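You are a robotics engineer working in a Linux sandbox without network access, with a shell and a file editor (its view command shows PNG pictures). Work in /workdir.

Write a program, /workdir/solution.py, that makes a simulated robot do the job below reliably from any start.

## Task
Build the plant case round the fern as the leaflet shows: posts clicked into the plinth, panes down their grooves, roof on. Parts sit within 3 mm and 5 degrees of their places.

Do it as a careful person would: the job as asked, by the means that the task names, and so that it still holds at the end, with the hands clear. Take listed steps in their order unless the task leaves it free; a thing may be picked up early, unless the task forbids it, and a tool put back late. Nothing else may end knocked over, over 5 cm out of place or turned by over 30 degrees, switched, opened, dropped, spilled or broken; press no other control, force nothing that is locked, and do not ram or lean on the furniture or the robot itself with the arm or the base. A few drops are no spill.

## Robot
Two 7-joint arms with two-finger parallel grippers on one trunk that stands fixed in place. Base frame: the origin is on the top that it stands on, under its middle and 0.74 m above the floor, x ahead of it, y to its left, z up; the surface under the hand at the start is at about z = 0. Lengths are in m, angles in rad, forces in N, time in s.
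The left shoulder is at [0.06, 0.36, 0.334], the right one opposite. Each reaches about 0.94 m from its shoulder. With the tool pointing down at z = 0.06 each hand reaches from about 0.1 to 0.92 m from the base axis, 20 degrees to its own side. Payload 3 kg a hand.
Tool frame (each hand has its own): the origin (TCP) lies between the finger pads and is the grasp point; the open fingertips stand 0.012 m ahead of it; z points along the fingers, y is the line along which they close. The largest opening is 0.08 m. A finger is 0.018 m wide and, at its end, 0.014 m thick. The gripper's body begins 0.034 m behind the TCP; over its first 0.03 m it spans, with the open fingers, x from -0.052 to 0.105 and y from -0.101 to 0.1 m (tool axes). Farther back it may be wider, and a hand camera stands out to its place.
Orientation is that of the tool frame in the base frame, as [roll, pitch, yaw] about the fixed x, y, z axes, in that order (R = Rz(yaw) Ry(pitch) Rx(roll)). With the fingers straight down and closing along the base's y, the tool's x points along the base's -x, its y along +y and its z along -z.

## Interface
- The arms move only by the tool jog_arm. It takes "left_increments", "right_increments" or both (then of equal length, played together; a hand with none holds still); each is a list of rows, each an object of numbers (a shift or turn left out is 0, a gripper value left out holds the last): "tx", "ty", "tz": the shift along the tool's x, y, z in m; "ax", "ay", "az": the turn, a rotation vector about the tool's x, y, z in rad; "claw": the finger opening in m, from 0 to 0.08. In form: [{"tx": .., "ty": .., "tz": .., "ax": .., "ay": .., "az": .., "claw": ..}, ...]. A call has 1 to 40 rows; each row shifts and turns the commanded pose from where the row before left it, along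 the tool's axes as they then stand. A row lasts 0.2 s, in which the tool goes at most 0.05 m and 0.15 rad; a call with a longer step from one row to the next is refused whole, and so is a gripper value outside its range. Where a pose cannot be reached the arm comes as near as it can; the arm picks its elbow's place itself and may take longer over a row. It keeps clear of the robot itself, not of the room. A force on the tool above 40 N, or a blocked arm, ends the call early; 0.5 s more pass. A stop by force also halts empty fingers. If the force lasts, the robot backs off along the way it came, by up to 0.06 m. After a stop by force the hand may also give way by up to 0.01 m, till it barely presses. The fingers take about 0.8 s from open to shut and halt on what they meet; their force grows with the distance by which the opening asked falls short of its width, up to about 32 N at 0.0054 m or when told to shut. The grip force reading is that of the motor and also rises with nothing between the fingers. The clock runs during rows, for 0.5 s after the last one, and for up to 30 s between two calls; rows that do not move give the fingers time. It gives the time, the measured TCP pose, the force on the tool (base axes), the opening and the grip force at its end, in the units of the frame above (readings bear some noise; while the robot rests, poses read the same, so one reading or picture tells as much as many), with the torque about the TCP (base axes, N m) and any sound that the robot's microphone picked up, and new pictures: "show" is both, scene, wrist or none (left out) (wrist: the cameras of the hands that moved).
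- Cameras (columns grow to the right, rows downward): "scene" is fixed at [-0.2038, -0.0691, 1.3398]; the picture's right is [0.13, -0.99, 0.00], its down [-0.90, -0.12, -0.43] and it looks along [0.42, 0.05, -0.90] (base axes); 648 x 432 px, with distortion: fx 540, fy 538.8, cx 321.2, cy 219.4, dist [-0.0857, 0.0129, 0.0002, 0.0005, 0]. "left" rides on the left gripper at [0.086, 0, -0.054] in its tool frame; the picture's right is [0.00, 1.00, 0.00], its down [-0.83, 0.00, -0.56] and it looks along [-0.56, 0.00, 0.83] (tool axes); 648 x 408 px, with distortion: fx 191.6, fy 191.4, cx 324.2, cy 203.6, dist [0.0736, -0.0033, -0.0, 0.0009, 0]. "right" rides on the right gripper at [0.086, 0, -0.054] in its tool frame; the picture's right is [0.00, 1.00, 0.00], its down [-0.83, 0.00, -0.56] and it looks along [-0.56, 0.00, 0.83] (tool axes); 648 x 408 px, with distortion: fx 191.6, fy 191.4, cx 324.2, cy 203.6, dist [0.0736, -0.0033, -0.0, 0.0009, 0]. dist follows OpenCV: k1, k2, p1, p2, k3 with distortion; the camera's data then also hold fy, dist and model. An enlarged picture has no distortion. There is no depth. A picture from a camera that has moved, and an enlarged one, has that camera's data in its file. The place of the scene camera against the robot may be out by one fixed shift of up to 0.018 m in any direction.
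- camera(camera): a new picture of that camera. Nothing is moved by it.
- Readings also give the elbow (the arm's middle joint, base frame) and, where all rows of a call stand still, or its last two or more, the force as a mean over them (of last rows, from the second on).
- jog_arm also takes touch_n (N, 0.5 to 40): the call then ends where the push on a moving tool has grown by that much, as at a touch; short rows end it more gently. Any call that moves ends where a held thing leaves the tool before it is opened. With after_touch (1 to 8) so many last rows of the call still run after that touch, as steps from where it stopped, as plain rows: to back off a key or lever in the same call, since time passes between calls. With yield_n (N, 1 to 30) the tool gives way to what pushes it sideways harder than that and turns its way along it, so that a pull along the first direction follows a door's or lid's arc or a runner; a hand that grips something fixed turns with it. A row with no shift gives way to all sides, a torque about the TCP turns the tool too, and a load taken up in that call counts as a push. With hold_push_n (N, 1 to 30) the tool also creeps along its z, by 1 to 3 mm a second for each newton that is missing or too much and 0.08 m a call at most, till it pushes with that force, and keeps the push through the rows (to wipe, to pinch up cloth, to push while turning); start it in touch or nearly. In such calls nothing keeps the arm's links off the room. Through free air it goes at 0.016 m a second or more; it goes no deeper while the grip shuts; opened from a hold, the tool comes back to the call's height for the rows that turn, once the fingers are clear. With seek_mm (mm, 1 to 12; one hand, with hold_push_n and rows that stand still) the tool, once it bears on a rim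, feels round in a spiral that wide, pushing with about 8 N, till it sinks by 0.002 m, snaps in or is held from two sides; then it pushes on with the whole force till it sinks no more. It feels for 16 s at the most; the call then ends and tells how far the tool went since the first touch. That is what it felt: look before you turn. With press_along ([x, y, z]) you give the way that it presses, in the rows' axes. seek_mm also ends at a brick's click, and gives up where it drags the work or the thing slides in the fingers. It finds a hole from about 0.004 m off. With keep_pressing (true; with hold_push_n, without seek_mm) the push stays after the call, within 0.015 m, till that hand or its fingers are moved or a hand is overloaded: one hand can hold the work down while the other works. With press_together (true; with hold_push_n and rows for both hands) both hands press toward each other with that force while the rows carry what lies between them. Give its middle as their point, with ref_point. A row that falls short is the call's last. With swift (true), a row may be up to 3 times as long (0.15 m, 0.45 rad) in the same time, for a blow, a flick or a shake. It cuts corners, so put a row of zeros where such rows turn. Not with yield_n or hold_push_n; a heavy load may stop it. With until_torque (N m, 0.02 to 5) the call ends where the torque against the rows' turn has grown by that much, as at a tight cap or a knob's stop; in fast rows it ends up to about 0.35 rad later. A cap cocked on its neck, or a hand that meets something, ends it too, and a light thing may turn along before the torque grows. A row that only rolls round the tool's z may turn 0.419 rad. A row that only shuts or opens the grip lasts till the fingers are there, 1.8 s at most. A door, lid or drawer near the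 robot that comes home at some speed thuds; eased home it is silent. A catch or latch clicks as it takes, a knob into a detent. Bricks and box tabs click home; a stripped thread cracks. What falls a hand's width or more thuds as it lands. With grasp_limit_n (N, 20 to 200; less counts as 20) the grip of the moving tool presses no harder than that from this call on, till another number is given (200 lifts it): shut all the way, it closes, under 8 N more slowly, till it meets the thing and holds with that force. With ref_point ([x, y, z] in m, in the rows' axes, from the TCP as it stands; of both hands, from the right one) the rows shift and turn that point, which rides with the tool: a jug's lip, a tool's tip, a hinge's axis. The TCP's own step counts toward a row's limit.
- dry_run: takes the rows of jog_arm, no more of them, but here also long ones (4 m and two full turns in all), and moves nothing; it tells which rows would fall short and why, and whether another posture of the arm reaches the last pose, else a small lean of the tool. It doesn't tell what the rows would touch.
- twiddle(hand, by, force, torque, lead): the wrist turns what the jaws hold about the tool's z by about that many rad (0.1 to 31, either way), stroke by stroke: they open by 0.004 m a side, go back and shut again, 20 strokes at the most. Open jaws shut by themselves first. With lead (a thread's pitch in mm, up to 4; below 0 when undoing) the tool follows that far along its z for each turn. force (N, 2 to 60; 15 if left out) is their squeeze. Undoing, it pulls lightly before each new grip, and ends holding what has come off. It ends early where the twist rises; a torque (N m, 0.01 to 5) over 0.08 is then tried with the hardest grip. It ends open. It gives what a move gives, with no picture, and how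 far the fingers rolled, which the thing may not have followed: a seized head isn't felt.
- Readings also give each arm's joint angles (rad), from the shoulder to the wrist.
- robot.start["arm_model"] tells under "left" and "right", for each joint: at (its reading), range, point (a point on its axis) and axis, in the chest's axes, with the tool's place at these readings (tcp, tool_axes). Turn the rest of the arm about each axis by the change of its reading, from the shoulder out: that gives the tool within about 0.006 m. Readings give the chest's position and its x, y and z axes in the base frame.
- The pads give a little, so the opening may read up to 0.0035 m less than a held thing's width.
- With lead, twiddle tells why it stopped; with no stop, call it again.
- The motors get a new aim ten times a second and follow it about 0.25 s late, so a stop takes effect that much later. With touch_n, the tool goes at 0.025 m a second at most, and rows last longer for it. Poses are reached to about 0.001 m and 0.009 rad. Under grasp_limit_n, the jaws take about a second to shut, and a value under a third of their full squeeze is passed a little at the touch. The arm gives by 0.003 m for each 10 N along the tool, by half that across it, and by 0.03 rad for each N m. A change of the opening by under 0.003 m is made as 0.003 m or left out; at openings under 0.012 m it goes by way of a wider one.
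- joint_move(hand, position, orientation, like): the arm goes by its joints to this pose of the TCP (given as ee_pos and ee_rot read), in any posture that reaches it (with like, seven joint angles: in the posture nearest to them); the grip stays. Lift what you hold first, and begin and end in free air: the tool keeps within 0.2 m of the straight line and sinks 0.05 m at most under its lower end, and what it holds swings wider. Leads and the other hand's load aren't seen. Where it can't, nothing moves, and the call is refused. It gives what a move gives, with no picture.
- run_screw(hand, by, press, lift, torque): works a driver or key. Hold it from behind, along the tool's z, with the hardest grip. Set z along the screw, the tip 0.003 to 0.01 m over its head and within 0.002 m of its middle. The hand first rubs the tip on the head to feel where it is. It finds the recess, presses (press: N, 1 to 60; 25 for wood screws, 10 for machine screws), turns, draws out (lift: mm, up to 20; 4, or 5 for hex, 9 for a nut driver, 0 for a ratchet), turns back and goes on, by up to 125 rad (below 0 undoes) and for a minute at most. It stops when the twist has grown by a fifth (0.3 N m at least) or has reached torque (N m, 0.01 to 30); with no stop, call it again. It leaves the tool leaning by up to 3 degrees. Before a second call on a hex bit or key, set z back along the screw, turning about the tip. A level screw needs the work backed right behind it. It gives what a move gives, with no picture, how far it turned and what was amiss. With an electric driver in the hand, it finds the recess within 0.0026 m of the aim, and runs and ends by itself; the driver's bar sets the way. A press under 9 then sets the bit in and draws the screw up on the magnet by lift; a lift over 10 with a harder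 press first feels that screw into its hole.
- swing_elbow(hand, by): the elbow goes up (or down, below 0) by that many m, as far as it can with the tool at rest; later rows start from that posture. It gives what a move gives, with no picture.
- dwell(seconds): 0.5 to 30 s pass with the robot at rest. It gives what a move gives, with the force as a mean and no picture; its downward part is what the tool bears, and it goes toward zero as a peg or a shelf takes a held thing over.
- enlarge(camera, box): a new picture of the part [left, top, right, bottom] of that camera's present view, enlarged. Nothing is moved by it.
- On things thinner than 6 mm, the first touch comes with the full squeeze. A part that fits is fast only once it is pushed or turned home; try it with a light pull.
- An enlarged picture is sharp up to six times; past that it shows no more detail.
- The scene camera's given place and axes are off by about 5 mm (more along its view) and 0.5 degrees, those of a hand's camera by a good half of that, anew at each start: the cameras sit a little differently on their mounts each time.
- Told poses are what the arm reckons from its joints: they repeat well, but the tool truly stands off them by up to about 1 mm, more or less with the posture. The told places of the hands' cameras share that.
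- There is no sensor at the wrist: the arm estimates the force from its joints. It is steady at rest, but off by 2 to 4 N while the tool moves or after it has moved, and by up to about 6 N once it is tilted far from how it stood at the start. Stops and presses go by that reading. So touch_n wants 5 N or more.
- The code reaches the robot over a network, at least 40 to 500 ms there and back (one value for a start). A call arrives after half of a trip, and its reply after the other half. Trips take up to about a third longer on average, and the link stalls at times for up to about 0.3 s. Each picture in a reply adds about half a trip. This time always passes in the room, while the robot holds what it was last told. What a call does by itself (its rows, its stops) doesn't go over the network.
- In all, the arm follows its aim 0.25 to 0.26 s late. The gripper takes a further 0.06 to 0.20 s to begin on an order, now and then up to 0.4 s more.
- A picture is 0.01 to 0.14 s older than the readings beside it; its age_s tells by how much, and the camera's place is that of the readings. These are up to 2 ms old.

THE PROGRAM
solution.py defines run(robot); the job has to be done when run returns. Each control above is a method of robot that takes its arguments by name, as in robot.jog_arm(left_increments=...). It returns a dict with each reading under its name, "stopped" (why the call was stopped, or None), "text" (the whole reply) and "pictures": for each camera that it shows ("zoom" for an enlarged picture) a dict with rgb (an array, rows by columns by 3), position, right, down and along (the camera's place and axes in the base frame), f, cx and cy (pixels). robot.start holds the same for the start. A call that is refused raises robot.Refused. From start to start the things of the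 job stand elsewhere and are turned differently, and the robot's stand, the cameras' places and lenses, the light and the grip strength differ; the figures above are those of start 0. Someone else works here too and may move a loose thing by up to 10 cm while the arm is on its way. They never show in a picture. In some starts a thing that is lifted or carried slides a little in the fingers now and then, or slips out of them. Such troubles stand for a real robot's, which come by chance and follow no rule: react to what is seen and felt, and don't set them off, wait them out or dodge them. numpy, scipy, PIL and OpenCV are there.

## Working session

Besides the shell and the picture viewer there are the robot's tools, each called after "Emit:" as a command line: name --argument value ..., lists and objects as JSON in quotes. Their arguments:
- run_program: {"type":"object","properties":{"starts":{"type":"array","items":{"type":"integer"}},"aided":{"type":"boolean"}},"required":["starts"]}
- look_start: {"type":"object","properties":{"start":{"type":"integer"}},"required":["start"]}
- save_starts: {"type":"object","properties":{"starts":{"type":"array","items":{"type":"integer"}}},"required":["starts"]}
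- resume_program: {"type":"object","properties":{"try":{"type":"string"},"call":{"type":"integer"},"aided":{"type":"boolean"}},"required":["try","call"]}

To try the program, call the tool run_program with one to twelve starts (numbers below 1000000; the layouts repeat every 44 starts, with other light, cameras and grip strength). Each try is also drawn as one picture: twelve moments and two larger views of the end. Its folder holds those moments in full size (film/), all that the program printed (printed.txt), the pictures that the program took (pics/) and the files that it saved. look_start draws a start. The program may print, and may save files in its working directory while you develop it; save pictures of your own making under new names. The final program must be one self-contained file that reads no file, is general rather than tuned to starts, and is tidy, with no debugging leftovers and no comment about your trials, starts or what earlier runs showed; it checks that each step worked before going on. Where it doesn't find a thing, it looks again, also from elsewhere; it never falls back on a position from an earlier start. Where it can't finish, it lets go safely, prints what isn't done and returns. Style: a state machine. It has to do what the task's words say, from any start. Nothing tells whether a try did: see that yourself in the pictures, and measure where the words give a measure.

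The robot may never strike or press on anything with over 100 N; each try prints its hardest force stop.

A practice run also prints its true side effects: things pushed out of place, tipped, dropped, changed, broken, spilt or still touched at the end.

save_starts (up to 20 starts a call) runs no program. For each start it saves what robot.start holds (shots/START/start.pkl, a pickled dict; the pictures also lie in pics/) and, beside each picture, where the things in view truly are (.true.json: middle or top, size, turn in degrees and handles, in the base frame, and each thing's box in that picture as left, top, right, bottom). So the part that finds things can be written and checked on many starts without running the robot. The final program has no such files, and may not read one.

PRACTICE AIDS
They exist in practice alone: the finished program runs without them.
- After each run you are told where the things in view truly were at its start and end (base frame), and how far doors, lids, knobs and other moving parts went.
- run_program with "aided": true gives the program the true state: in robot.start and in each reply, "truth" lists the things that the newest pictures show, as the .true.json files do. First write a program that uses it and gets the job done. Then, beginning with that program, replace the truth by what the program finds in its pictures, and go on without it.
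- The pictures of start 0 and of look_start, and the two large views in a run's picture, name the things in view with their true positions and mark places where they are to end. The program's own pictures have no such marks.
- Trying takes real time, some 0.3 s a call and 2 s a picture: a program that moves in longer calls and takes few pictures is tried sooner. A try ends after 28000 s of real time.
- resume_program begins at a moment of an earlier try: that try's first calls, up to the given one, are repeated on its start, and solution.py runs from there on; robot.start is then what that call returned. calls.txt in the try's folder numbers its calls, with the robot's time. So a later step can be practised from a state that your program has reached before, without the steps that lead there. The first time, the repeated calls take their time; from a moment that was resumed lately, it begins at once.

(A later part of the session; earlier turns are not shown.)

View /workdir/view/m.png

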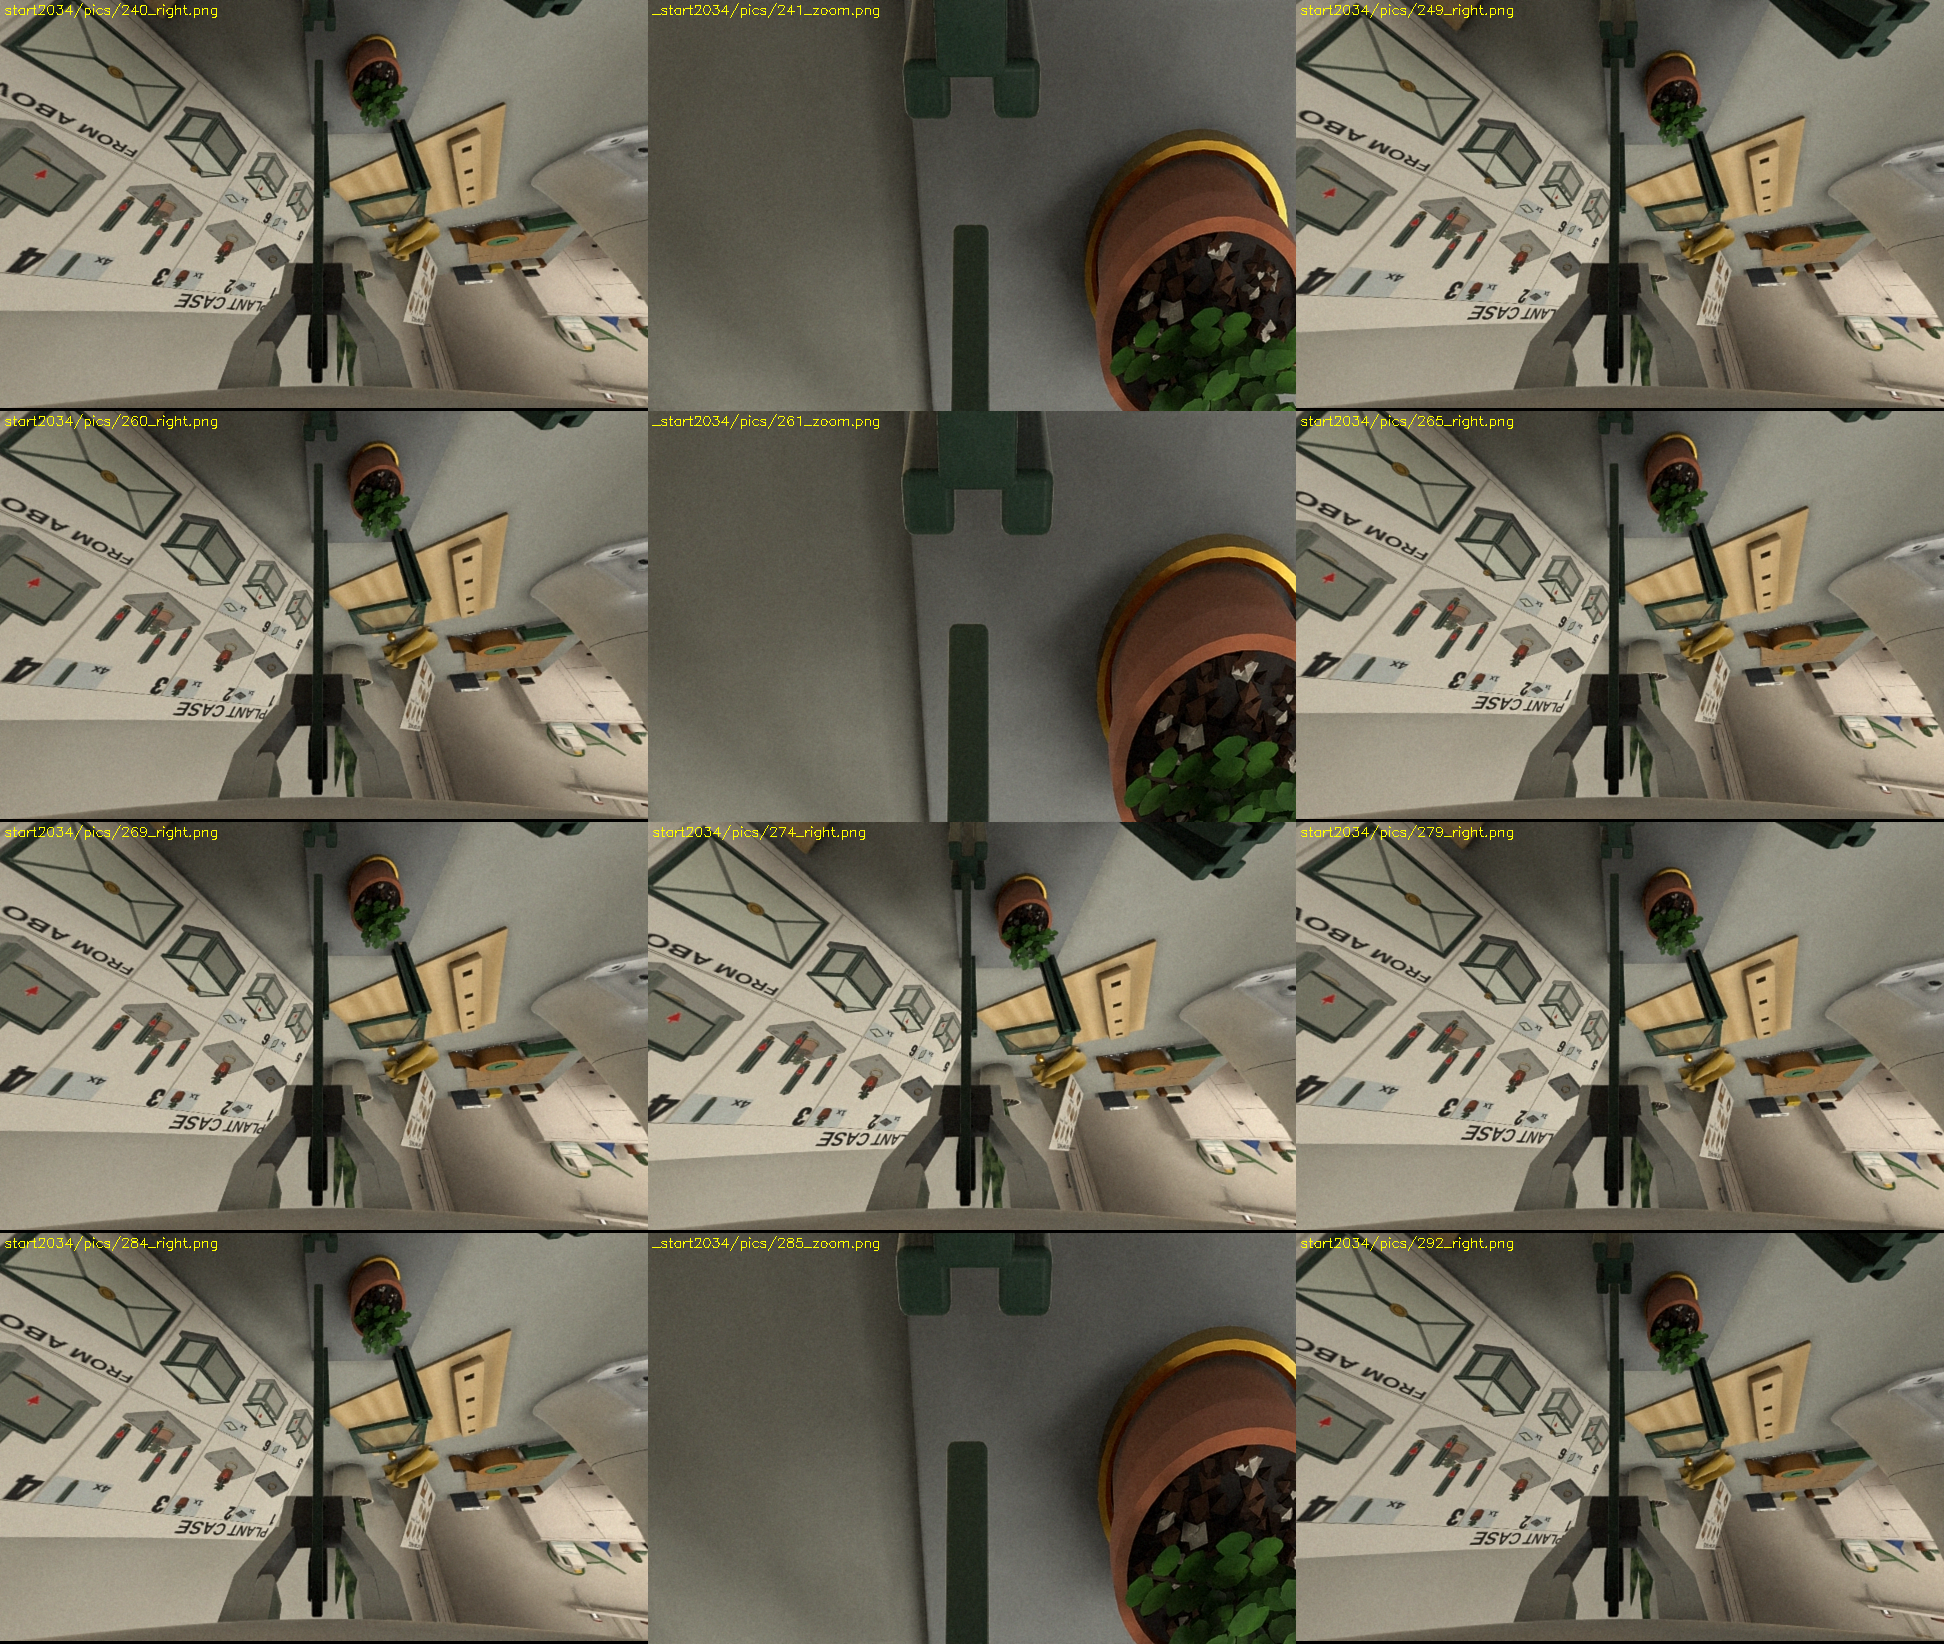

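```bash
cd /workdir && sed -n 1,148p dev/m3_parts.py; cat dev/rec.py
```

```text
# ---------------------------------------------------------------- the parts

@dataclass(eq=False)
class Grip:
    pose: np.ndarray    # of the tool, in the part's frame
    width: float        # of what the fingers hold
    cost: float = 0.0
    squeeze: float = 200
    skew: float = 0.0   # the hand comes turned by this much, and the closing fingers turn the part
    play: tuple = None  # if it is not the usual one for the part

    @property
    def open_pose(self):
        return self.pose @ upright((0, 0, 0), self.skew * DEG)


@dataclass(eq=False)
class Kind:
    """A kind of part. Its frame has the origin under its middle and z along its height."""
    name: str
    shape: Shape
    tiers: list         # boxes that cover it, the widest first: half length, half width, height
    period: int         # degrees about z after which it is the same again
    marks: np.ndarray
    rests: list         # the ways in which it may stand
    least_merit: float  # of its colours' score times its edges' support, seen from afar
    grips: list
    opening: float      # of the fingers round it
    seats: list         # in the plinth's frame
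    depth: float        # how far it sinks into a seat
    rise: float         # how far over a seat it is brought at first
    vantage: tuple = (0.0, 0.006)       # how far back from a seat's mouth, and how far over it, both are seen well
    play: tuple = (2, 0.4, 2, 0.7, 3, 0.7)      # doubt of how it sits in the fingers: mm and degrees, in the tool's axes
    slips: list = ()            # the swings (degrees) and slides between the pads that the hand's camera can tell apart
    falls: list = ()            # the ways in which it may lie after a fall
    spare_grips: list = ()      # grips with which it can only be laid aside

    @property
    def size(self):
        return np.max(self.tiers, 0)

    @property
    def corners(self):
        x, y, z = self.size
        return np.array(list(product((-x, x), (-y, y), (0, z))))

    @property
    def balls(self):
        """Middles of balls of BALL radius that fill it."""
        halves = np.maximum(self.size * [1, 1, 0.5] - 0.01, 0)
        spans = [np.linspace(-half, half, 1 + int(np.ceil(half / 0.014))) for half in halves]
        return np.array(list(product(*spans))) + UP * self.size[2] / 2


BALL = 0.016
LYING = turn(EY * 90 * DEG)
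FERN = Kind(
    "fern", fern_shape(), [(0.0275, 0.0275, 0.051), (0.0245, 0.0245, 0.101)], 15, FERN_MARKS,
    rests=[frame(UP * 0.004), frame(UP * PLINTH_TOP)] + turned(frame(UP * 0.028, LYING), 360, 15), least_merit=0.09,
    grips=[Grip(hand_down(UP * 0.042, 0, tilt * DEG), 0.0542, cost, 20) for tilt, cost in ((65, 0.0), (61, 1.5), (72, 2.0))]
    + [Grip(hand_down(UP * height, 0, tilt * DEG), 0.049, 12, 20)
       for height, tilt in ((0.076, 0), (0.081, 22), (0.083, 42))],
    opening=0.074, seats=[frame(UP * PLINTH_TOP)], depth=0.0076, rise=0.075, play=(0.03, 0.01, 0.03, 0.01, 0.05, 0.01),
    spare_grips=[Grip(hand_down(UP * height, 0, tilt * DEG) @ upright(-EZ * back, roll), width, cost)
                 for height, tilt, back, width, cost in ((0.042, 100, 0, 0.0542, 0), (0.02, 100, 0, 0.0495, 1),
                                                         (0.02, 128, 0, 0.0495, 1), (0.042, 90, 0.007, 0.0542, 3))
                 for roll in (0, np.pi)])


def lying_grip(height, tilt, cost, skew=0.0, spare=0.002):
    """A grip on a lying post that keeps the fingertips off the bench."""
    back = 0.012 * abs(np.sin(tilt * DEG)) + 0.009 * abs(np.cos(tilt * DEG)) - 0.009 + spare
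    pose = hand_down([np.sign(tilt) * back, 0, height], 0, tilt * DEG)
    return Grip(pose, 0.018, cost, skew=skew, play=(0.25, 0.6, 0.25, 0.8, 0.1, 0.8))


FLAT_GRIP = lying_grip(0.126, -45, 8)
POST = Kind(
    "post", post_shape(), [(0.009, 0.009, POST_HEIGHT)], 90, POST_MARKS, rests=[frame(UP * 0.01)], least_merit=0.2,
    grips=[Grip(hand_down(UP * height, 0, tilt * DEG), 0.018, cost) for height, tilt, cost in (
        (0.122, 0, 0.5), (0.122, 20, 0), (0.124, 40, 0.5), (0.135, 25, 3), (0.135, 45, 3.5), (0.124, -25, 4))]
    + [FLAT_GRIP, lying_grip(0.11, -52, 9)],
    opening=0.04, seats=[frame([*SOCKET * corner, PLINTH_TOP - PEG_HEIGHT]) for corner in CORNERS], depth=PEG_HEIGHT, rise=0.17,
    play=(0.25, 0.6, 0.25, 0.8, 1.3, 0.8),
    falls=[rest for height in (0.012, 0.025) for rest in turned(frame([-0.08, 0, height], LYING), 180, 4)],
    spare_grips=[lying_grip(height, tilt, 30 * abs(height - 0.08) + abs(skew) / 8 + 300 * spare, skew, spare)
                 for spare, skew, height, tilt in product((0.002, 0.008), (0, -28, 28), (0.08, 0.125, 0.028), (-90, 90))])
LONG_PANE, SHORT_PANE = (Kind(
    name, pane_shape(half), [(half, 0.004, PANE_HEIGHT)], 180, pane_marks(half),
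    rests=turned(frame(UP * BOARD), 180, 5), least_merit=0.15,
    grips=[Grip(hand_down([0.0545 - half, 0, 0.107]), 0.004)],      # under the rail, where the camera sees the pane's end
    opening=0.024, seats=[upright((side * x, side * y, PLINTH_TOP), yaw) for side in (1, -1)],
    depth=POST_HEIGHT - PEG_HEIGHT, rise=0.18, vantage=(0.009, 0.015), slips=[(swing, 0) for swing in range(-32, 33, 8)])
    for name, half, x, y, yaw in (("long pane", 0.0745, 0, SOCKET[1], 0), ("short pane", 0.0545, SOCKET[0], 0, 90 * DEG)))
ROOF = Kind(
    "roof", roof_shape(),
    [(0.094 - 0.0125 * k, 0.074 - 0.014 * k, 0.018 + 0.008 * k) for k in range(5)] + [(0.012, 0.012, 0.076)],
    180, ROOF_MARKS,
    rests=turned(frame(UP * BOARD), 180, 4), least_merit=0.15,
    grips=[Grip(hand_down(UP * 0.065, yaw * DEG), 0.022, cost)      # the camera best sees past its long side
           for yaw, cost in ((90, 0), (50, 6), (130, 6), (0, 8))],
    opening=0.05, seats=[frame(UP * POST_HEIGHT)], depth=0.007, rise=0.052, vantage=(0.035, 0.015),
    slips=[(0, 0), (-7, 0), (7, 0), (0, 0.006), (0, 0.012)], falls=turned(frame(UP * 0.154), 180, 4))
PANES = (LONG_PANE, SHORT_PANE)
RACKS = {POST: ((0.03, 0.03), 0.027), **dict.fromkeys(PANES, ((0.042, 0.015), 0.037))}      # half sizes, height
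BOARD_HALF = (0.16, 0.15)
BOARD_BEYOND = {(POST,): 0.105, PANES: -0.0365}     # how far a board's middle lies beyond the middle of the row on it
KINDS = [FERN, POST, LONG_PANE, SHORT_PANE, ROOF]       # in the leaflet's order


def room_taken(kind, pose, margin=0.0):
    """Upright blocks that cover a part."""
    level = upright(pose[:3, 3] * [1, 1, 0], np.arctan2(*pose[1::-1, np.argmin(np.abs(pose[2, ::2])) * 2]))
    blocks = []
    for x, y, z in kind.tiers:
        corners = carry(inverse(level) @ pose, list(product((-x, x), (-y, y), (0, z))))
        low, high = corners.min(0), corners.max(0)
        blocks.append(block(level @ frame((low + high) / 2), (high - low)[:2] / 2, high[2], radius=margin))
    return blocks


def board_under(row, beyond):
    """The board that carries a row of parts, as a block without top or bottom."""
    middles = np.array([part.middle for part in row])
    along = np.linalg.svd(middles - middles.mean(0))[2][0]
    yaw = wrap(np.arctan2(along[1], along[0]), 90 * DEG)
    return block(upright(middles.mean(0), yaw) @ frame(EX * beyond), BOARD_HALF, 1, -1)


def doubt(across, up, lean, spin):
    return np.array([across, across, up, lean * DEG, lean * DEG, spin * DEG])


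def nearest_turn(kind, pose, like):
    """Of the poses in which the part looks as it does at this one, the one that is nearest to another."""
    twist = yaw_of(inverse(pose) @ like)
    return pose @ upright((0, 0, 0), twist if kind is FERN else twist - wrap(twist, kind.period * DEG))


def standoff(tool):
    """From where the hand comes to a grip, and where it goes from it: from the side if it lies that flat."""
    return tool @ frame(-EZ * 0.06) if lean_of(tool) < 125 * DEG else shifted(tool, UP * 0.07)


@dataclass
class Way:

# ---- development only: records pictures and calls
import pickle, time, sys, warnings; warnings.simplefilter('ignore')
np.set_printoptions(precision=4,suppress=True,linewidth=200)
LOG=open('log.txt','w'); REC=[None]
def _pp(p): return '%s rot %s'%(np.round(p[:3,3]*1000,1),np.round(Rotation.from_matrix(p[:3,:3]).as_euler('xyz',degrees=True),2))
def _s(x):
    if isinstance(x,Body): return '<%s %s%s sup %.2f/%.0f>'%(x.kind.name if hasattr(x,'kind') else 'case','held ' if x.held else '',_pp(x.pose),x.support,x.seen)
    if isinstance(x,np.ndarray) and x.shape==(4,4): return _pp(x)
    if isinstance(x,(float,np.floating)): return '%.4f'%x
    return str(x)
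NAMES={'fern':'potted button fern','post':'corner post','roof':'hipped roof','long pane':'long pane','short pane':'short pane','case':'slate plinth'}
def TRACE(*a):
    print('  #',*[_s(x) for x in a],file=LOG,flush=True)
    r=REC[0]
    for x in a:
        if isinstance(x,Body) and r.last.get('truth'):
            k=getattr(x,'kind',None); P=r.job.arm.pose@x.pose if x.held else x.pose; c=carry(P,[0,0,k.size[2]/2 if k else .015])
            T=[t for t in r.last['truth'] if t['name']==NAMES[k.name if k else 'case']]
            if T:
                t=min(T,key=lambda t:np.linalg.norm(t['centre']-c))
                print('    truth',t['name'],t['centre'],'yaw',t['yaw'],'tilt',t['tilt'],'mine-true',np.round((c-t['centre'])*1000,1),'yaw %.1f tilt %.1f'%(yaw_of(P)/DEG,lean_of(P)/DEG),file=LOG,flush=True)
def FIT(f):
    r=REC[0]
    pickle.dump([(t.view.n,t.pixels,(lambda w,s:s*np.exp(-(w/t.sigma)**2/4))(*t.match(np.zeros(len(f.state)),3))) for t in f.last],open('f%03d.pkl'%r.n,'wb'))
    return f
_vi=View.__init__
def _vi2(s,*a): _vi(s,*a); s.n=REC[0].n
View.__init__=_vi2
class Recorder:
    def __init__(s,robot):
        s.robot=robot; s.start=robot.start; s.Refused=robot.Refused; s.last=dict(robot.start); s.n=0; s.job=None; REC[0]=s; s.seen={}
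    def __getattr__(s,name):
        def call(**kw):
            f=sys._getframe(1); names=[]
            while f: names.append(f.f_code.co_name); f=f.f_back
            label=names[names.index('run')-1]
            s.n+=1
            try: r=getattr(s.robot,name)(**kw)
            except s.Refused as e: print(s.n,label,name,'REFUSED',e,{k:np.round(v,2) for k,v in kw.items() if k in('position','like')},'from',np.round(s.last[kw['hand']+'_joint angles'],2) if 'hand' in kw else '',file=LOG,flush=True); s.n-=1; raise
            s.last={**s.last,**r}
            for cam,pic in (r.get('pictures') or {}).items():
                p=dict(pic); p['rgb']=cv2.imencode('.png',pic['rgb'][:,:,::-1])[1]; hand=kw.get('camera',cam); j=s.job
                state=dict(plinth=j.plinth and j.plinth.pose,part=j.part and (j.part.kind.name,j.part.pose,j.part.held),built=[(b.kind.name,b.seat) for b in j.built],loose=[(b.kind.name,b.pose) for b in j.loose])
                pickle.dump(dict(pic=p,hand=hand,label=label,state=state,mount=next((a.mount for a in j.arms if a.hand==hand),np.eye(4)),rep={k:v for k,v in s.last.items() if k not in('pictures','arm_model','text')}),open('v%03d.pkl'%s.n,'wb'))
            h=kw.get('hand') or ('left' if 'left_increments' in kw else 'right' if 'right_increments' in kw else None)
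            how={k:v for k,v in kw.items() if k in('touch_n','box','camera')}
            if h:
                A=[a for a in s.job.arms if a.hand==h][0]; E=(np.array(r[h+'_ee_pos'])-(kw['position'] if 'position' in kw else A.aim[:3,3]))*1000
                how['e']=' '.join('%.1f'%e for e in E)
            if h: print(s.n,label,name[:3],h,'t',r['t'],r[h+'_ee_pos'],r[h+'_ee_rot'],'F',r[h+'_contact_force'],'o',r[h+'_opening'],how or '',(r['stopped'] or '').split(';')[0][:130],'HEARD '+r['heard'] if r.get('heard') else '',file=LOG,flush=True)
            else: print(s.n,label,name,how,'HEARD '+r['heard'] if r.get('heard') else '',file=LOG,flush=True)
            return r
        return call
_print=print
def print(*a,**k):
    _print(*a,**k)
    if 'file' not in k: _print('!!',*a,file=LOG,flush=True)
_tk=Job.take
def take(j):
    if OFFSET and j.part.kind in PANES and j.part in j.loose:
        g=j.random.choice(OFFSET); print('test offset',g); j.part.pose=j.part.pose@frame(EX*g)
        j.arm.move(standoff(j.part.pose@j.grip.pose))
    return _tk(j)
Job.take=take; OFFSET=None
RESUME=None; FIRST='approach'; DROP=None; UNTIL=None
_sw=Arm.swing
def swing(a,q):
    j=a.job; D=j.__dict__.get('drop')
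    if D and j.holds() and j.part.kind.name==D['kind'] and sum(b.kind is j.part.kind for b in j.built)==D['nth'] and not D.get('done'):
        D['done']=True
        p0=a.pose; _sw(a,a.posture+(q-a.posture)*D['frac']); v=a.pose[:3,:3].T@unit(a.pose[:3,3]-p0[:3,3])*0.012
        c=min(.08,j.grip.width+.016); a.jog([dict(tx=v[0],ty=v[1],tz=v[2],claw=c) for c in (c,c,c,c)]); a.aim=a.pose; a.grip(0.0)
        raise Trouble('dropped by the test')
    _sw(a,q)
Arm.swing=swing
def snapshot(j):
    ix=lambda L,x:[k for k,y in enumerate(L) if y is x][0]
    pickle.dump(dict(start=j.robot.start,plinth=j.plinth.pose,room=j.room,leaflet=j.leaflet,row=j.row,racks=j.racks,boards=j.boards,loose=[(ix(KINDS,p.kind),p.pose) for p in j.loose],built=[(ix(KINDS,p.kind),ix(p.kind.seats,p.seat),p.pose) for p in j.built],
        arms=[(a.mount,a.aim) for a in j.arms],n=j.robot.n,arm=j.arm and ix(j.arms,j.arm),last={k:v for k,v in j.robot.last.items() if k!='pictures'}) | dict(start=None),open('s%03d.pkl'%j.robot.n,'wb'))
_ap=Job.approach
def approach(j):
    snapshot(j)
    if UNTIL and len(j.built)>=(UNTIL if UNTIL>0 else j.until) and not any(p.lies for p in j.loose) and not any(map(j.missing,KINDS)): print('enough'); return None
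    return _ap(j)
Job.approach=approach
def run(robot):
    r=Recorder(robot)
    if RESUME:
        S=pickle.load(open('/workdir/runs/%s/s%03d.pkl'%RESUME,'rb')); r.start=pickle.load(open('/workdir/runs/%s/start.pkl'%RESUME[0],'rb')); r.last={**S['last'],**r.last}; r.n=S['n']
    pickle.dump(r.start,open('start.pkl','wb'))
    j=Job(r); r.job=j
    if DROP:
        g=np.random.default_rng(int(abs(sum(r.start['left_ee_pos']))*1e4)+int(r.start['pictures']['scene']['rgb'].sum())%1000); K=[k for k in KINDS if k.name==DROP][0]
        j.drop=dict(kind=DROP,nth=int(g.integers(min(2,len(K.seats)))),frac=g.uniform(.2,.7)); j.until=sum(len(k.seats) for k in KINDS[:KINDS.index(K)])+j.drop['nth']+1; print(j.drop)
    if RESUME:
        j.reply={**j.reply,**r.last}; j.plinth=Body(plinth_shape(),S['plinth']); j.leaflet=S.get('leaflet') or leaflet_blocks(S['room'][0][0]-.095,S['room'][0][1],S['room'][0][4]); j.row=S['row'] if 'row' in S else np.array([S['corner'][0][0]-.81,S['corner'][1][1]+.8]); j.racks=S.get('racks') or [block(p,*RACKS[KINDS[k]]) for k,p in pickle.load(open('/workdir/runs/%s/s031.pkl'%RESUME[0],'rb'))['loose'] if KINDS[k] in RACKS]; j.loose=[Part(KINDS[k],p) for k,p in S['loose']]; j.calibrated=list(j.arms)
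        j.boards=S.get('boards') or [board_under([Part(KINDS[k],p) for k,p in pickle.load(open('/workdir/runs/%s/s031.pkl'%RESUME[0],'rb'))['loose'] if KINDS[k] in kinds],beyond) for kinds,beyond in BOARD_BEYOND.items()]
        for k,s,p in S['built']: b=Part(KINDS[k],p); b.seat=KINDS[k].seats[s]; j.built.append(b)
        for a,(m,aim) in zip(j.arms,S['arms']): a.mount,a.aim=m,aim
        j.arm=None if S['arm'] is None else j.arms[S['arm']]; j.begin=getattr(j,FIRST)
    j.run(); import resource; print('t',r.last['t'],'calls',r.n,'cpu %.0f'%time.process_time(),'MB',resource.getrusage(0).ru_maxrss//1024)
```

```bash
cd /workdir && cat dev/m0_head.py | sed -n 1,200p; cat dev/m1_motion.py
```

```text
"""Builds the plant case round the fern: fern, four posts, long panes, short panes, roof."""
from collections import Counter, deque
from contextlib import suppress
from dataclasses import dataclass
from functools import lru_cache
from itertools import islice, product

import cv2
import numpy as np
from scipy.sparse.csgraph import dijkstra
from scipy.spatial.transform import Rotation

UP = np.array([0.0, 0.0, 1.0])
EX, EY, EZ = np.eye(3)
DEG = np.pi / 180


class Trouble(Exception):
    """A step did not work; the state machine looks again and tries anew."""


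class NoWay(Trouble):
    """An arm has no free way to a posture; it has touched nothing."""


# ---------------------------------------------------------------- frames

def turn(vector):
    return Rotation.from_rotvec(vector).as_matrix()


def turn_of(matrix):
    return Rotation.from_matrix(matrix).as_rotvec()


def frame(position=(0, 0, 0), rotation=np.eye(3)):
    out = np.eye(4)
    out[:3, :3], out[:3, 3] = rotation, position
    return out


def upright(position, yaw=0.0):
    return frame(position, turn(UP * yaw))


def shifted(pose, by):
    return frame(pose[:3, 3] + by, pose[:3, :3])


def carry(pose, points):
    return np.asarray(points) @ pose[:3, :3].T + pose[:3, 3]


def inverse(pose):
    return frame(-pose[:3, :3].T @ pose[:3, 3], pose[:3, :3].T)


def between(a, b, share):
    spin = turn_of(b[:3, :3] @ a[:3, :3].T)
    return frame(a[:3, 3] + share * (b[:3, 3] - a[:3, 3]), turn(spin * share) @ a[:3, :3])


def gap(a, b):
    """Distance and angle between two poses."""
    return np.linalg.norm(a[:3, 3] - b[:3, 3]), np.linalg.norm(turn_of(a[:3, :3] @ b[:3, :3].T))


def yaw_of(pose):
    return np.arctan2(pose[1, 0], pose[0, 0])


def lean_of(pose):
    return np.arccos(np.clip(pose[2, 2], -1, 1))


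def unit(vector):
    return vector / np.linalg.norm(vector, axis=-1, keepdims=True)


def wrap(angle, period=2 * np.pi):
    return (angle + period / 2) % period - period / 2


def hand_down(position, yaw=0.0, tilt=0.0):
    """Fingers down, closing along y turned by yaw; a tilt lifts the camera's side."""
    return frame(position, turn(UP * yaw) @ np.diag([-1.0, 1.0, -1.0]) @ turn(EY * tilt))


# ---------------------------------------------------------------- kinematics and planning

SIDE_LIMIT = 0.68       # the arms keep within this of the middle, on either side
JOINT_MARGIN = np.array([0.06, 0.06, 0.06, 0.03, 0.06, 0.06, 0.06])
HOME = np.array([0.0, -0.5, 0.0, 2.3, 0.0, 1.3, 0.0])
PARKED = np.array([0.0, -0.7, 0.0, 1.7, 0.0, 1.5, 0.0])
NO_LOAD = np.zeros((0, 4))
BOARD = 0.009
MOST_SLIDE = 0.028      # a held part may hang lower than it was taken by this much


def block(pose, half, top, bottom=0.0, radius=0.0):
    """An upright obstacle: a rectangle, rounded by a radius, between two heights."""
    return [pose[0, 3], pose[1, 3], yaw_of(pose), half[0], half[1], radius, bottom, top]


CAMERA_MAST = [block(frame(), (0.09, 0.035), 0.13, radius=0.02),
               block(frame([-0.06, 0, 0]), (0.04, 0.015), 0.4, radius=0.02),
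               block(frame([-0.13, 0, 0]), (0.06, 0.015), 1.0, radius=0.02),
               block(frame(), (0.2, 0.15), 1.4, 1.0)]
ROUND_MAST = block(frame(), (0.09, 0.035), 0.3, radius=0.08)       # the robot may refuse to go so near
BEHIND = block(frame([-0.45, 0, 0]), (0.3, 1.0), 0.36)      # no camera sees there, so no hand goes there


def block_distance(points, blocks):
    """Distance of points (..., 3) from the nearest of the blocks."""
    x, y, yaw, half_x, half_y, radius, bottom, top = np.array(blocks).T
    dx, dy, z = points[..., :1] - x, points[..., 1:2] - y, points[..., 2:]
    along = np.abs(dx * np.cos(yaw) + dy * np.sin(yaw)) - half_x
    across = np.abs(dy * np.cos(yaw) - dx * np.sin(yaw)) - half_y
    side = np.hypot(np.maximum(along, 0), np.maximum(across, 0)) - radius
    height = np.maximum(z - top, bottom - z)
    inside = np.minimum(np.maximum(side + np.minimum(np.maximum(along, across), 0), height), 0)
    return (np.hypot(np.maximum(side, 0), np.maximum(height, 0)) + inside).min(-1)


def hand_balls(opening):
    """Balls (x, y, z, radius) in the tool frame that cover the gripper; the first four are the fingers."""
    balls = [(0, side * (opening / 2 + out), z, radius) for out, z, radius in ((0.006, 0.003, 0.01), (0.015, -0.02, 0.014))
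             for side in (-1, 1)]
    balls += [(0, y, z, 0.025) for y in np.linspace(-0.08, 0.08, 7) for z in (-0.056, -0.09, -0.125)]
    balls += [(x, y, -0.042, 0.009) for x in (-0.012, 0.012) for y in np.linspace(-0.094, 0.094, 11)]
    balls += [(0.086, 0, -0.06, 0.022), (0.05, 0, -0.08, 0.014), (-0.037, 0, -0.072, 0.025), (0, 0, -0.145, 0.048)]
    return np.array(balls)


HAND_OUTLINE = np.array([(0, -0.08, -0.09, 0.065), (0, 0, -0.09, 0.065), (0, 0.08, -0.09, 0.065), (0.086, 0, -0.06, 0.062)])


class Chain:
    """Kinematics of one arm, for many postures at once."""

    def __init__(self, start, hand):
        model = start["arm_model"][hand]
        chest = frame(start["chest position"], np.array(start["chest axes"]).T)
        self.zero = np.array(model["at"])
        self.low, self.high = np.array(model["range"]).T + [JOINT_MARGIN, -JOINT_MARGIN]
        self.points = carry(chest, model["point"])
        self.axes = unit(np.array(model["axis"]) @ chest[:3, :3].T)
        self.tool = frame(carry(chest, model["tcp"]), turn(turn_of(chest[:3, :3] @ np.array(model["tool_axes"]).T)))
        self.skew = np.array([np.cross(np.eye(3), axis) for axis in self.axes])
        shoulder, _, upper, elbow, wrist, _, flange = self.points
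        forearm = self.axes[4] * np.sign(self.axes[4] @ (wrist - elbow))
        balls = [(2, shoulder + share * (upper - shoulder), 0.065) for share in (0.55, 0.8)]
        balls += [(2, elbow + side * 0.05 * self.axes[3], 0.07) for side in (-1, 1)]
        balls += [(4, wrist - back * forearm, 0.065) for back in (0.36, 0.28, 0.2)]
        balls += [(4, wrist - back * forearm + side * 0.06 * self.axes[5], 0.055)
                  for back in (0.12, 0.0) for side in (-1, 1)]
        balls += [(5, wrist, 0.06)] + [(5, flange - back * self.tool[:3, 2], 0.045) for back in (0.02, 0.08, 0.135)]
        self.ball_link, self.ball_at, self.ball_radius = (np.array(column) for column in zip(*balls))
        self.column = block(frame(shoulder), (0, 0), shoulder[2] + 0.07, radius=0.101)

    def links(self, q):
        """How each link is turned and shifted against the model's own posture."""
        rot, shift = np.eye(3)[None], np.zeros((1, 3))
        rots, shifts = [], []
        for k, skew in enumerate(self.skew):
            angle = (q[:, k] - self.zero[k])[:, None, None]
            joint = np.eye(3) + np.sin(angle) * skew + (1 - np.cos(angle)) * (skew @ skew)
            shift = shift + (rot @ (self.points[k] - joint @ self.points[k])[..., None])[..., 0]
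            rot = rot @ joint
            rots.append(rot)
            shifts.append(shift)
        return np.stack(rots, 1), np.stack(shifts, 1)

    def forward(self, q):
        """Tool poses and Jacobians."""
        rots, shifts = self.links(q)
        poses = np.tile(np.eye(4), (len(q), 1, 1))
        poses[:, :3, :3] = rots[:, 6] @ self.tool[:3, :3]
        poses[:, :3, 3] = rots[:, 6] @ self.tool[:3, 3] + shifts[:, 6]
        axes = (rots @ self.axes[..., None])[..., 0]
        levers = poses[:, None, :3, 3] - (rots @ self.points[..., None])[..., 0] - shifts
        return poses, np.concatenate([np.cross(axes, levers), axes], 2).transpose(0, 2, 1)

    def pose(self, q):
        return self.forward(q[None])[0][0]

    def solve(self, q, goals, rounds, bounded=True):
        """Least joint motion from q to the goals: the postures, and which of them got there."""
        q = q.copy()
        for _ in range(rounds + 1):
            poses, jacobian = self.forward(q)
            error = np.hstack([goals[..., :3, 3] - poses[:, :3, 3],
                               turn_of(goals[..., :3, :3] @ poses[:, :3, :3].transpose(0, 2, 1))])
            step = self.least_step(jacobian, error)
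            if bounded:
                free = ~(((q <= self.low) & (step < 0)) | ((q >= self.high) & (step > 0)))
                step = self.least_step(jacobian * free[:, None], error)
            q += step / np.maximum(1, np.abs(step).max(1, keepdims=True) / 0.5)
            if bounded:
                q = np.clip(q, self.low, self.high)
        return q, np.linalg.norm(error, axis=1) < 1e-3

    @staticmethod
    def least_step(jacobian, error):
        transposed = jacobian.transpose(0, 2, 1)
        return (transposed @ np.linalg.solve(jacobian @ transposed + 1e-4 * np.eye(6), error[..., None]))[..., 0]

    def balls(self, q, on_tool):
        """Middles (postures, balls, 3) and radii of the arm's balls, then of those on the tool."""
        link = np.r_[self.ball_link, np.full(len(on_tool), 6)]
        at = np.vstack([self.ball_at, carry(self.tool, on_tool[:, :3])])
        rots, shifts = self.links(q)
        return (rots[:, link] @ at[..., None])[..., 0] + shifts[:, link], np.r_[self.ball_radius, on_tool[:, 3]]

    def untwisted(self, q):
        """The shoulder holds the upper arm in the same place in two ways: takes the one that is twisted less."""
        mirrored = q * [1, -1, 1, 1, 1, 1, 1]
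        mirrored[:, [0, 2]] = wrap(q[:, [0, 2]] + np.pi)
        return np.where(np.abs(q[:, [0, 2]]).sum(1, keepdims=True) > np.pi, np.clip(mirrored, self.low, self.high), q)

    def slack(self, q):
        return np.minimum(q - self.low, self.high - q)


class Arm:
    """One arm: its readings, its planned ways through the room, and its grip."""

    def __init__(self, job, hand):
        self.job, self.hand = job, hand
        self.chain = Chain(job.reply, hand)
        self.aim = self.pose            # the commanded pose
        self.mount = np.eye(4)          # how the camera truly sits, against its told place
        self.load = NO_LOAD
        self.trail = deque([self.posture], 8)       # postures that it has lately gone through
        self.random = np.random.default_rng(0)

    @property
    def pose(self):
        reply = self.job.reply
        return frame(reply[self.hand + "_ee_pos"], Rotation.from_euler("xyz", reply[self.hand + "_ee_rot"]).as_matrix())

    @property
    def ahead(self):
        """The level direction toward the hand's camera."""
        return unit(self.pose[:3, 0] * [1, 1, 0])

    @property
    def posture(self):
        return np.array(self.job.reply[self.hand + "_joint angles"])

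    @property
    def opening(self):
        return self.job.reply[self.hand + "_opening"]

    def clearance(self, q, blocks, opening=None, load=None, their_posture=None):
        """For each posture, the least free space round the arm, the hand and what it holds."""
        other, links = self.job.other(self), len(self.chain.ball_link)
        tool = np.vstack([hand_balls(self.opening if opening is None else opening), self.load if load is None else load])
        at, radius = self.chain.balls(q, tool)
        floor = np.full(len(radius), BOARD)
        floor[links:links + 4] = -0.003
        free = np.minimum(block_distance(at, blocks + [other.chain.column]), at[..., 2] - floor)
        free = np.minimum(free, SIDE_LIMIT - np.abs(at[..., 1] - 0.04))
        free[:, 7:] = np.minimum(free[:, 7:], block_distance(at[:, 7:], [self.chain.column]))
        free -= radius
        free[:, :links] -= 0.01
        their_posture = other.posture if their_posture is None else their_posture
        their_at, their_radius = other.chain.balls(their_posture[None], np.vstack([HAND_OUTLINE, other.load[::7]]))
        coarse = np.r_[np.arange(links), links + np.array([0, 5, 14, 23, 47]), len(radius) - 1]
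        apart = np.linalg.norm(at[:, coarse, None] - their_at, axis=-1) - radius[coarse, None] - their_radius
        folded = np.linalg.norm(at[:, coarse[11:], None] - at[:, None, :2], axis=-1) - radius[coarse[11:], None] - radius[:2]
        return np.minimum(free.min(1), np.minimum(apart.min((1, 2)) - 0.03, folded.min((1, 2))))

    def room_along(self, poses, blocks, load=None):
        """The least free space round the arm while the tool moves straight through these poses."""
        postures = [self.posture]
        for a, b in zip([self.pose] + poses, poses):
            for share in (0.25, 0.5, 0.75, 1.0):
                q, good = self.chain.solve(postures[-1][None], between(a, b, share)[None], 5, bounded=False)
                if not good[0] or self.chain.slack(q).min() < -0.025:
                    return -1.0
                postures.append(q[0])
        return self.clearance(np.array(postures[1:]), blocks, load=load).min()

    def postures(self, ways, blocks, opening=None, load=None, near=None, tries=24, room=0.002):
        """For each way (tool poses joined by straight moves): the cost and the best posture at its last pose."""
        count = len(ways)
        seeds = HOME + self.random.normal(size=(count, tries, 7)) * [0.6, 0.4, 0.8, 0.3, 1.0, 0.4, 1.5]
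        near = self.posture if near is None else near
        seeds[:, 0] = near
        owner = np.repeat(np.arange(count), tries)
        starts = np.array([way[0] for way in ways])[owner]
        q = self.chain.solve(np.clip(seeds.reshape(-1, 7), self.chain.low, self.chain.high), starts, 26)[0]
        q, good = self.chain.solve(self.chain.untwisted(q), starts, 3)
        q, owner = q[good], owner[good]
        strain, free = np.zeros(len(q)), np.ones(len(q))
        stages = [(0, 0.0)] + [(leg, share) for leg in range(1, len(ways[0])) for share in (0.25, 0.5, 0.75, 1.0)]
        for leg, share in stages:
            if not len(q):
                break
            if leg:
                goals = np.array([between(way[leg - 1], way[leg], share) for way in ways])
                q, good = self.chain.solve(q, goals[owner], 3, bounded=False)
                free[~good] = -1
            slack = self.chain.slack(q)
            strain = np.maximum(strain, (np.maximum(0, 1 - slack / [0.4, 0.3, 0.4, 0.15, 0.4, 0.3, 0.4]) ** 2).sum(1))
            free = np.minimum(free, self.clearance(q, blocks, opening, load, PARKED))
            keep = (free > room) & (slack.min(1) > -0.005)
            q, owner, strain, free = q[keep], owner[keep], strain[keep], free[keep]
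        twist = np.linalg.norm((q - HOME)[:, [0, 2, 4]], axis=1)
        cost = (1.5 * strain + 3 * np.maximum(0, 1 - free / 0.025) ** 2 + 0.15 * np.linalg.norm(q - near, axis=1)
                + 0.3 * twist + 4 * np.clip(twist - 1.6, 0, 1))
        costs, best = np.full(count, np.inf), np.zeros((count, 7))
        for k in np.argsort(-cost):
            costs[owner[k]], best[owner[k]] = cost[k], q[k]
        return costs, best

    def choose(self, ways, blocks, extra=0.0, **how):
        """The cheapest of the ways: its index and the posture at its last pose."""
        for tries in (24, 96):
            costs, best = self.postures(ways, blocks, tries=tries, **how)
            k = int(np.argmin(costs + extra))
            if np.isfinite(costs[k]):
                return k, best[k]
        raise NoWay("the %s arm has no free posture for this" % self.hand)

    def vias(self, ends, count, blocks, room):
        """Free postures to go by: some above either end and above the way it came, the others round the line between the ends."""
        near = np.vstack([np.repeat(ends, count // 4, 0), np.repeat(self.trail, count // 45, 0)])
        raised = self.chain.forward(near)[0]
        rise = self.random.uniform(0.02, 0.25, (len(near), 1))
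        raised[:, :3, 3] += rise * (UP + self.random.normal(size=(len(near), 3)) * [0.35, 0.35, 0])
        spread = self.random.uniform(0.1, 0.7, (count, 1))
        vias = ends[0] + self.random.uniform(0.1, 0.9, (count, 1)) * (ends[1] - ends[0])
        vias += (self.random.normal(size=vias.shape) + [0, -0.7, 0, -0.7, 0, 0.3, 0]) * spread
        vias = np.clip(np.vstack([self.chain.solve(near, raised, 8)[0], vias, self.trail]), self.chain.low, self.chain.high)
        return vias[self.clearance(vias, blocks) > 0.75 * room]

    def route(self, goal, blocks):
        """Postures to go through, straight in the joints, that keep the arm and its load clear."""
        nodes = np.array([self.posture, goal])
        for count, room in ((0, 0.02), (90, 0.02), (240, 0.02), (240, 0.01)):
            nodes = np.vstack([nodes, self.vias(nodes[:2], count, blocks, room)]) if count else nodes
            needs = np.minimum(self.clearance(nodes, blocks) - 0.003, room)

            @lru_cache(None)
            def free(a, b):
                share = np.linspace(0, 1, int(np.abs(nodes[b] - nodes[a]).max() / 0.04) + 6)
                need = np.minimum(room, np.minimum(needs[a] + 5 * room * share, needs[b] + 5 * room * (1 - share)))
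                return all((self.clearance(nodes[a] + share[some, None] * (nodes[b] - nodes[a]), blocks) > need[some]).all()
                           for some in (slice(2, None, 5), slice(None)))

            lengths = np.linalg.norm(nodes[:, None] - nodes, axis=2) + 0.3
            for _ in range(1 + 3 * count):
                onward, path = dijkstra(lengths, indices=1, return_predecessors=True)[1], [0]
                while path[-1] != 1:
                    path.append(onward[path[-1]])
                blocked = [leg for leg in zip(path, path[1:]) if not free(*leg)]
                if not blocked:
                    return nodes[path[1:]]
                for a, b in blocked:
                    lengths[a, b] = lengths[b, a] = 1e3
        raise NoWay("the %s arm has no free way" % self.hand)

    def travel(self, goal, blocks):
        """Goes to a posture along a checked route, in pieces in which the tool keeps near a straight line."""
        for end in self.route(goal, blocks):
            start = self.posture
            pieces = 1
            while not self.nearly_straight(start, end, pieces):
                pieces += 1
            for k in range(1, pieces + 1):
                self.swing(start + (end - start) * k / pieces)
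            self.trail.append(end)

    def swing(self, q):
        """One joint move. A refused one is made in halves, and a short one in rows."""
        start, pose = self.posture, self.chain.pose(q)
        try:
            stopped = self.job.call("joint_move", hand=self.hand, position=pose[:3, 3].tolist(), like=q.tolist(),
                                    orientation=Rotation.from_matrix(pose[:3, :3]).as_euler("xyz").tolist())["stopped"]
            self.aim = pose
        except self.job.robot.Refused:
            if np.abs(q - start).max() < 0.35:
                stopped = not self.move(pose)
            else:
                self.swing((start + q) / 2)
                if np.abs(q - self.posture).max() < 0.9 * np.abs(q - start).max():
                    return self.swing(q)
                stopped = True
        if stopped or gap(self.pose, pose)[0] > 0.01:
            self.aim = self.pose
            raise (Trouble if self.job.reply["stopped"] else NoWay)("the %s arm was stopped on its way" % self.hand)

    def nearly_straight(self, start, end, pieces):
        share = np.linspace(0, 1, 2 * pieces + 1)[:, None]
        path = self.chain.forward(start + share * (end - start))[0][:, :3, 3]
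        bulge = path[1::2] - (path[:-1:2] + path[2::2]) / 2
        return np.linalg.norm(bulge, axis=1).max() < 0.12 and bulge[:, 2].min() > -0.03

    def jog(self, rows, **how):
        return self.job.call("jog_arm", **{self.hand + "_increments": rows}, **how)

    def move(self, goal, step=0.03, **how):
        """Moves the tool straight to a pose; tells whether it got there."""
        start = self.aim
        distance, angle = gap(start, goal)
        count = int(min(40, max(1, np.ceil(distance / step), np.ceil(angle / 0.12))))
        rows = []
        for k in range(count):
            change = inverse(between(start, goal, k / count)) @ between(start, goal, (k + 1) / count)
            values = np.r_[change[:3, 3], turn_of(change[:3, :3])].round(6)
            rows.append(dict(zip(("tx", "ty", "tz", "ax", "ay", "az"), values.tolist())))
        self.aim = goal
        stopped = self.jog(rows, **how)["stopped"]
        if stopped:
            line = goal[:3, 3] - start[:3, 3]
            self.aim = between(start, goal, (self.pose - start)[:3, 3] @ line / max(line @ line, 1e-8))
        distance, angle = gap(self.pose, self.aim)
        if distance > 0.006 or angle > 0.05:
            self.aim = self.pose
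            return False
        return not stopped

    def lift(self, height, step=0.02, **how):
        return self.move(shifted(self.aim, UP * height), step, **how)

    def steer(self, held, target):
        """Brings a pose that rides with the tool to above a target, and slowly down; tells whether it met nothing."""
        above = target[:3, 3] + UP * np.clip((self.pose @ held - target)[2, 3], 0, MOST_SLIDE)
        spin = target[:3, :3] @ (self.pose @ held)[:3, :3].T
        if np.linalg.norm(turn_of(spin)) < 0.007:       # the joints stick, so tiny turns are left out
            spin = np.eye(3)
        return (self.move(frame(above, spin @ (self.aim @ held)[:3, :3]) @ inverse(held), 0.02, touch_n=12)
                and self.move(frame(target[:3, 3] - self.pose[:3, :3] @ held[:3, 3], self.aim[:3, :3]), 0.003, touch_n=10))

    def settle(self, held, target):
        """The arm stands a little off its aim: shifts the aim till the readings show the pose over the target."""
        for _ in range(3):
            miss = (target - self.pose @ held)[:3, 3] * [1, 1, 0]
            if np.linalg.norm(miss) > 0.0003:
                self.move(shifted(self.aim, np.clip(miss, -0.002, 0.002)))

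    def grip(self, opening, squeeze=200):
        self.jog([{"claw": float(opening)}], grasp_limit_n=squeeze)
        return self.opening
```

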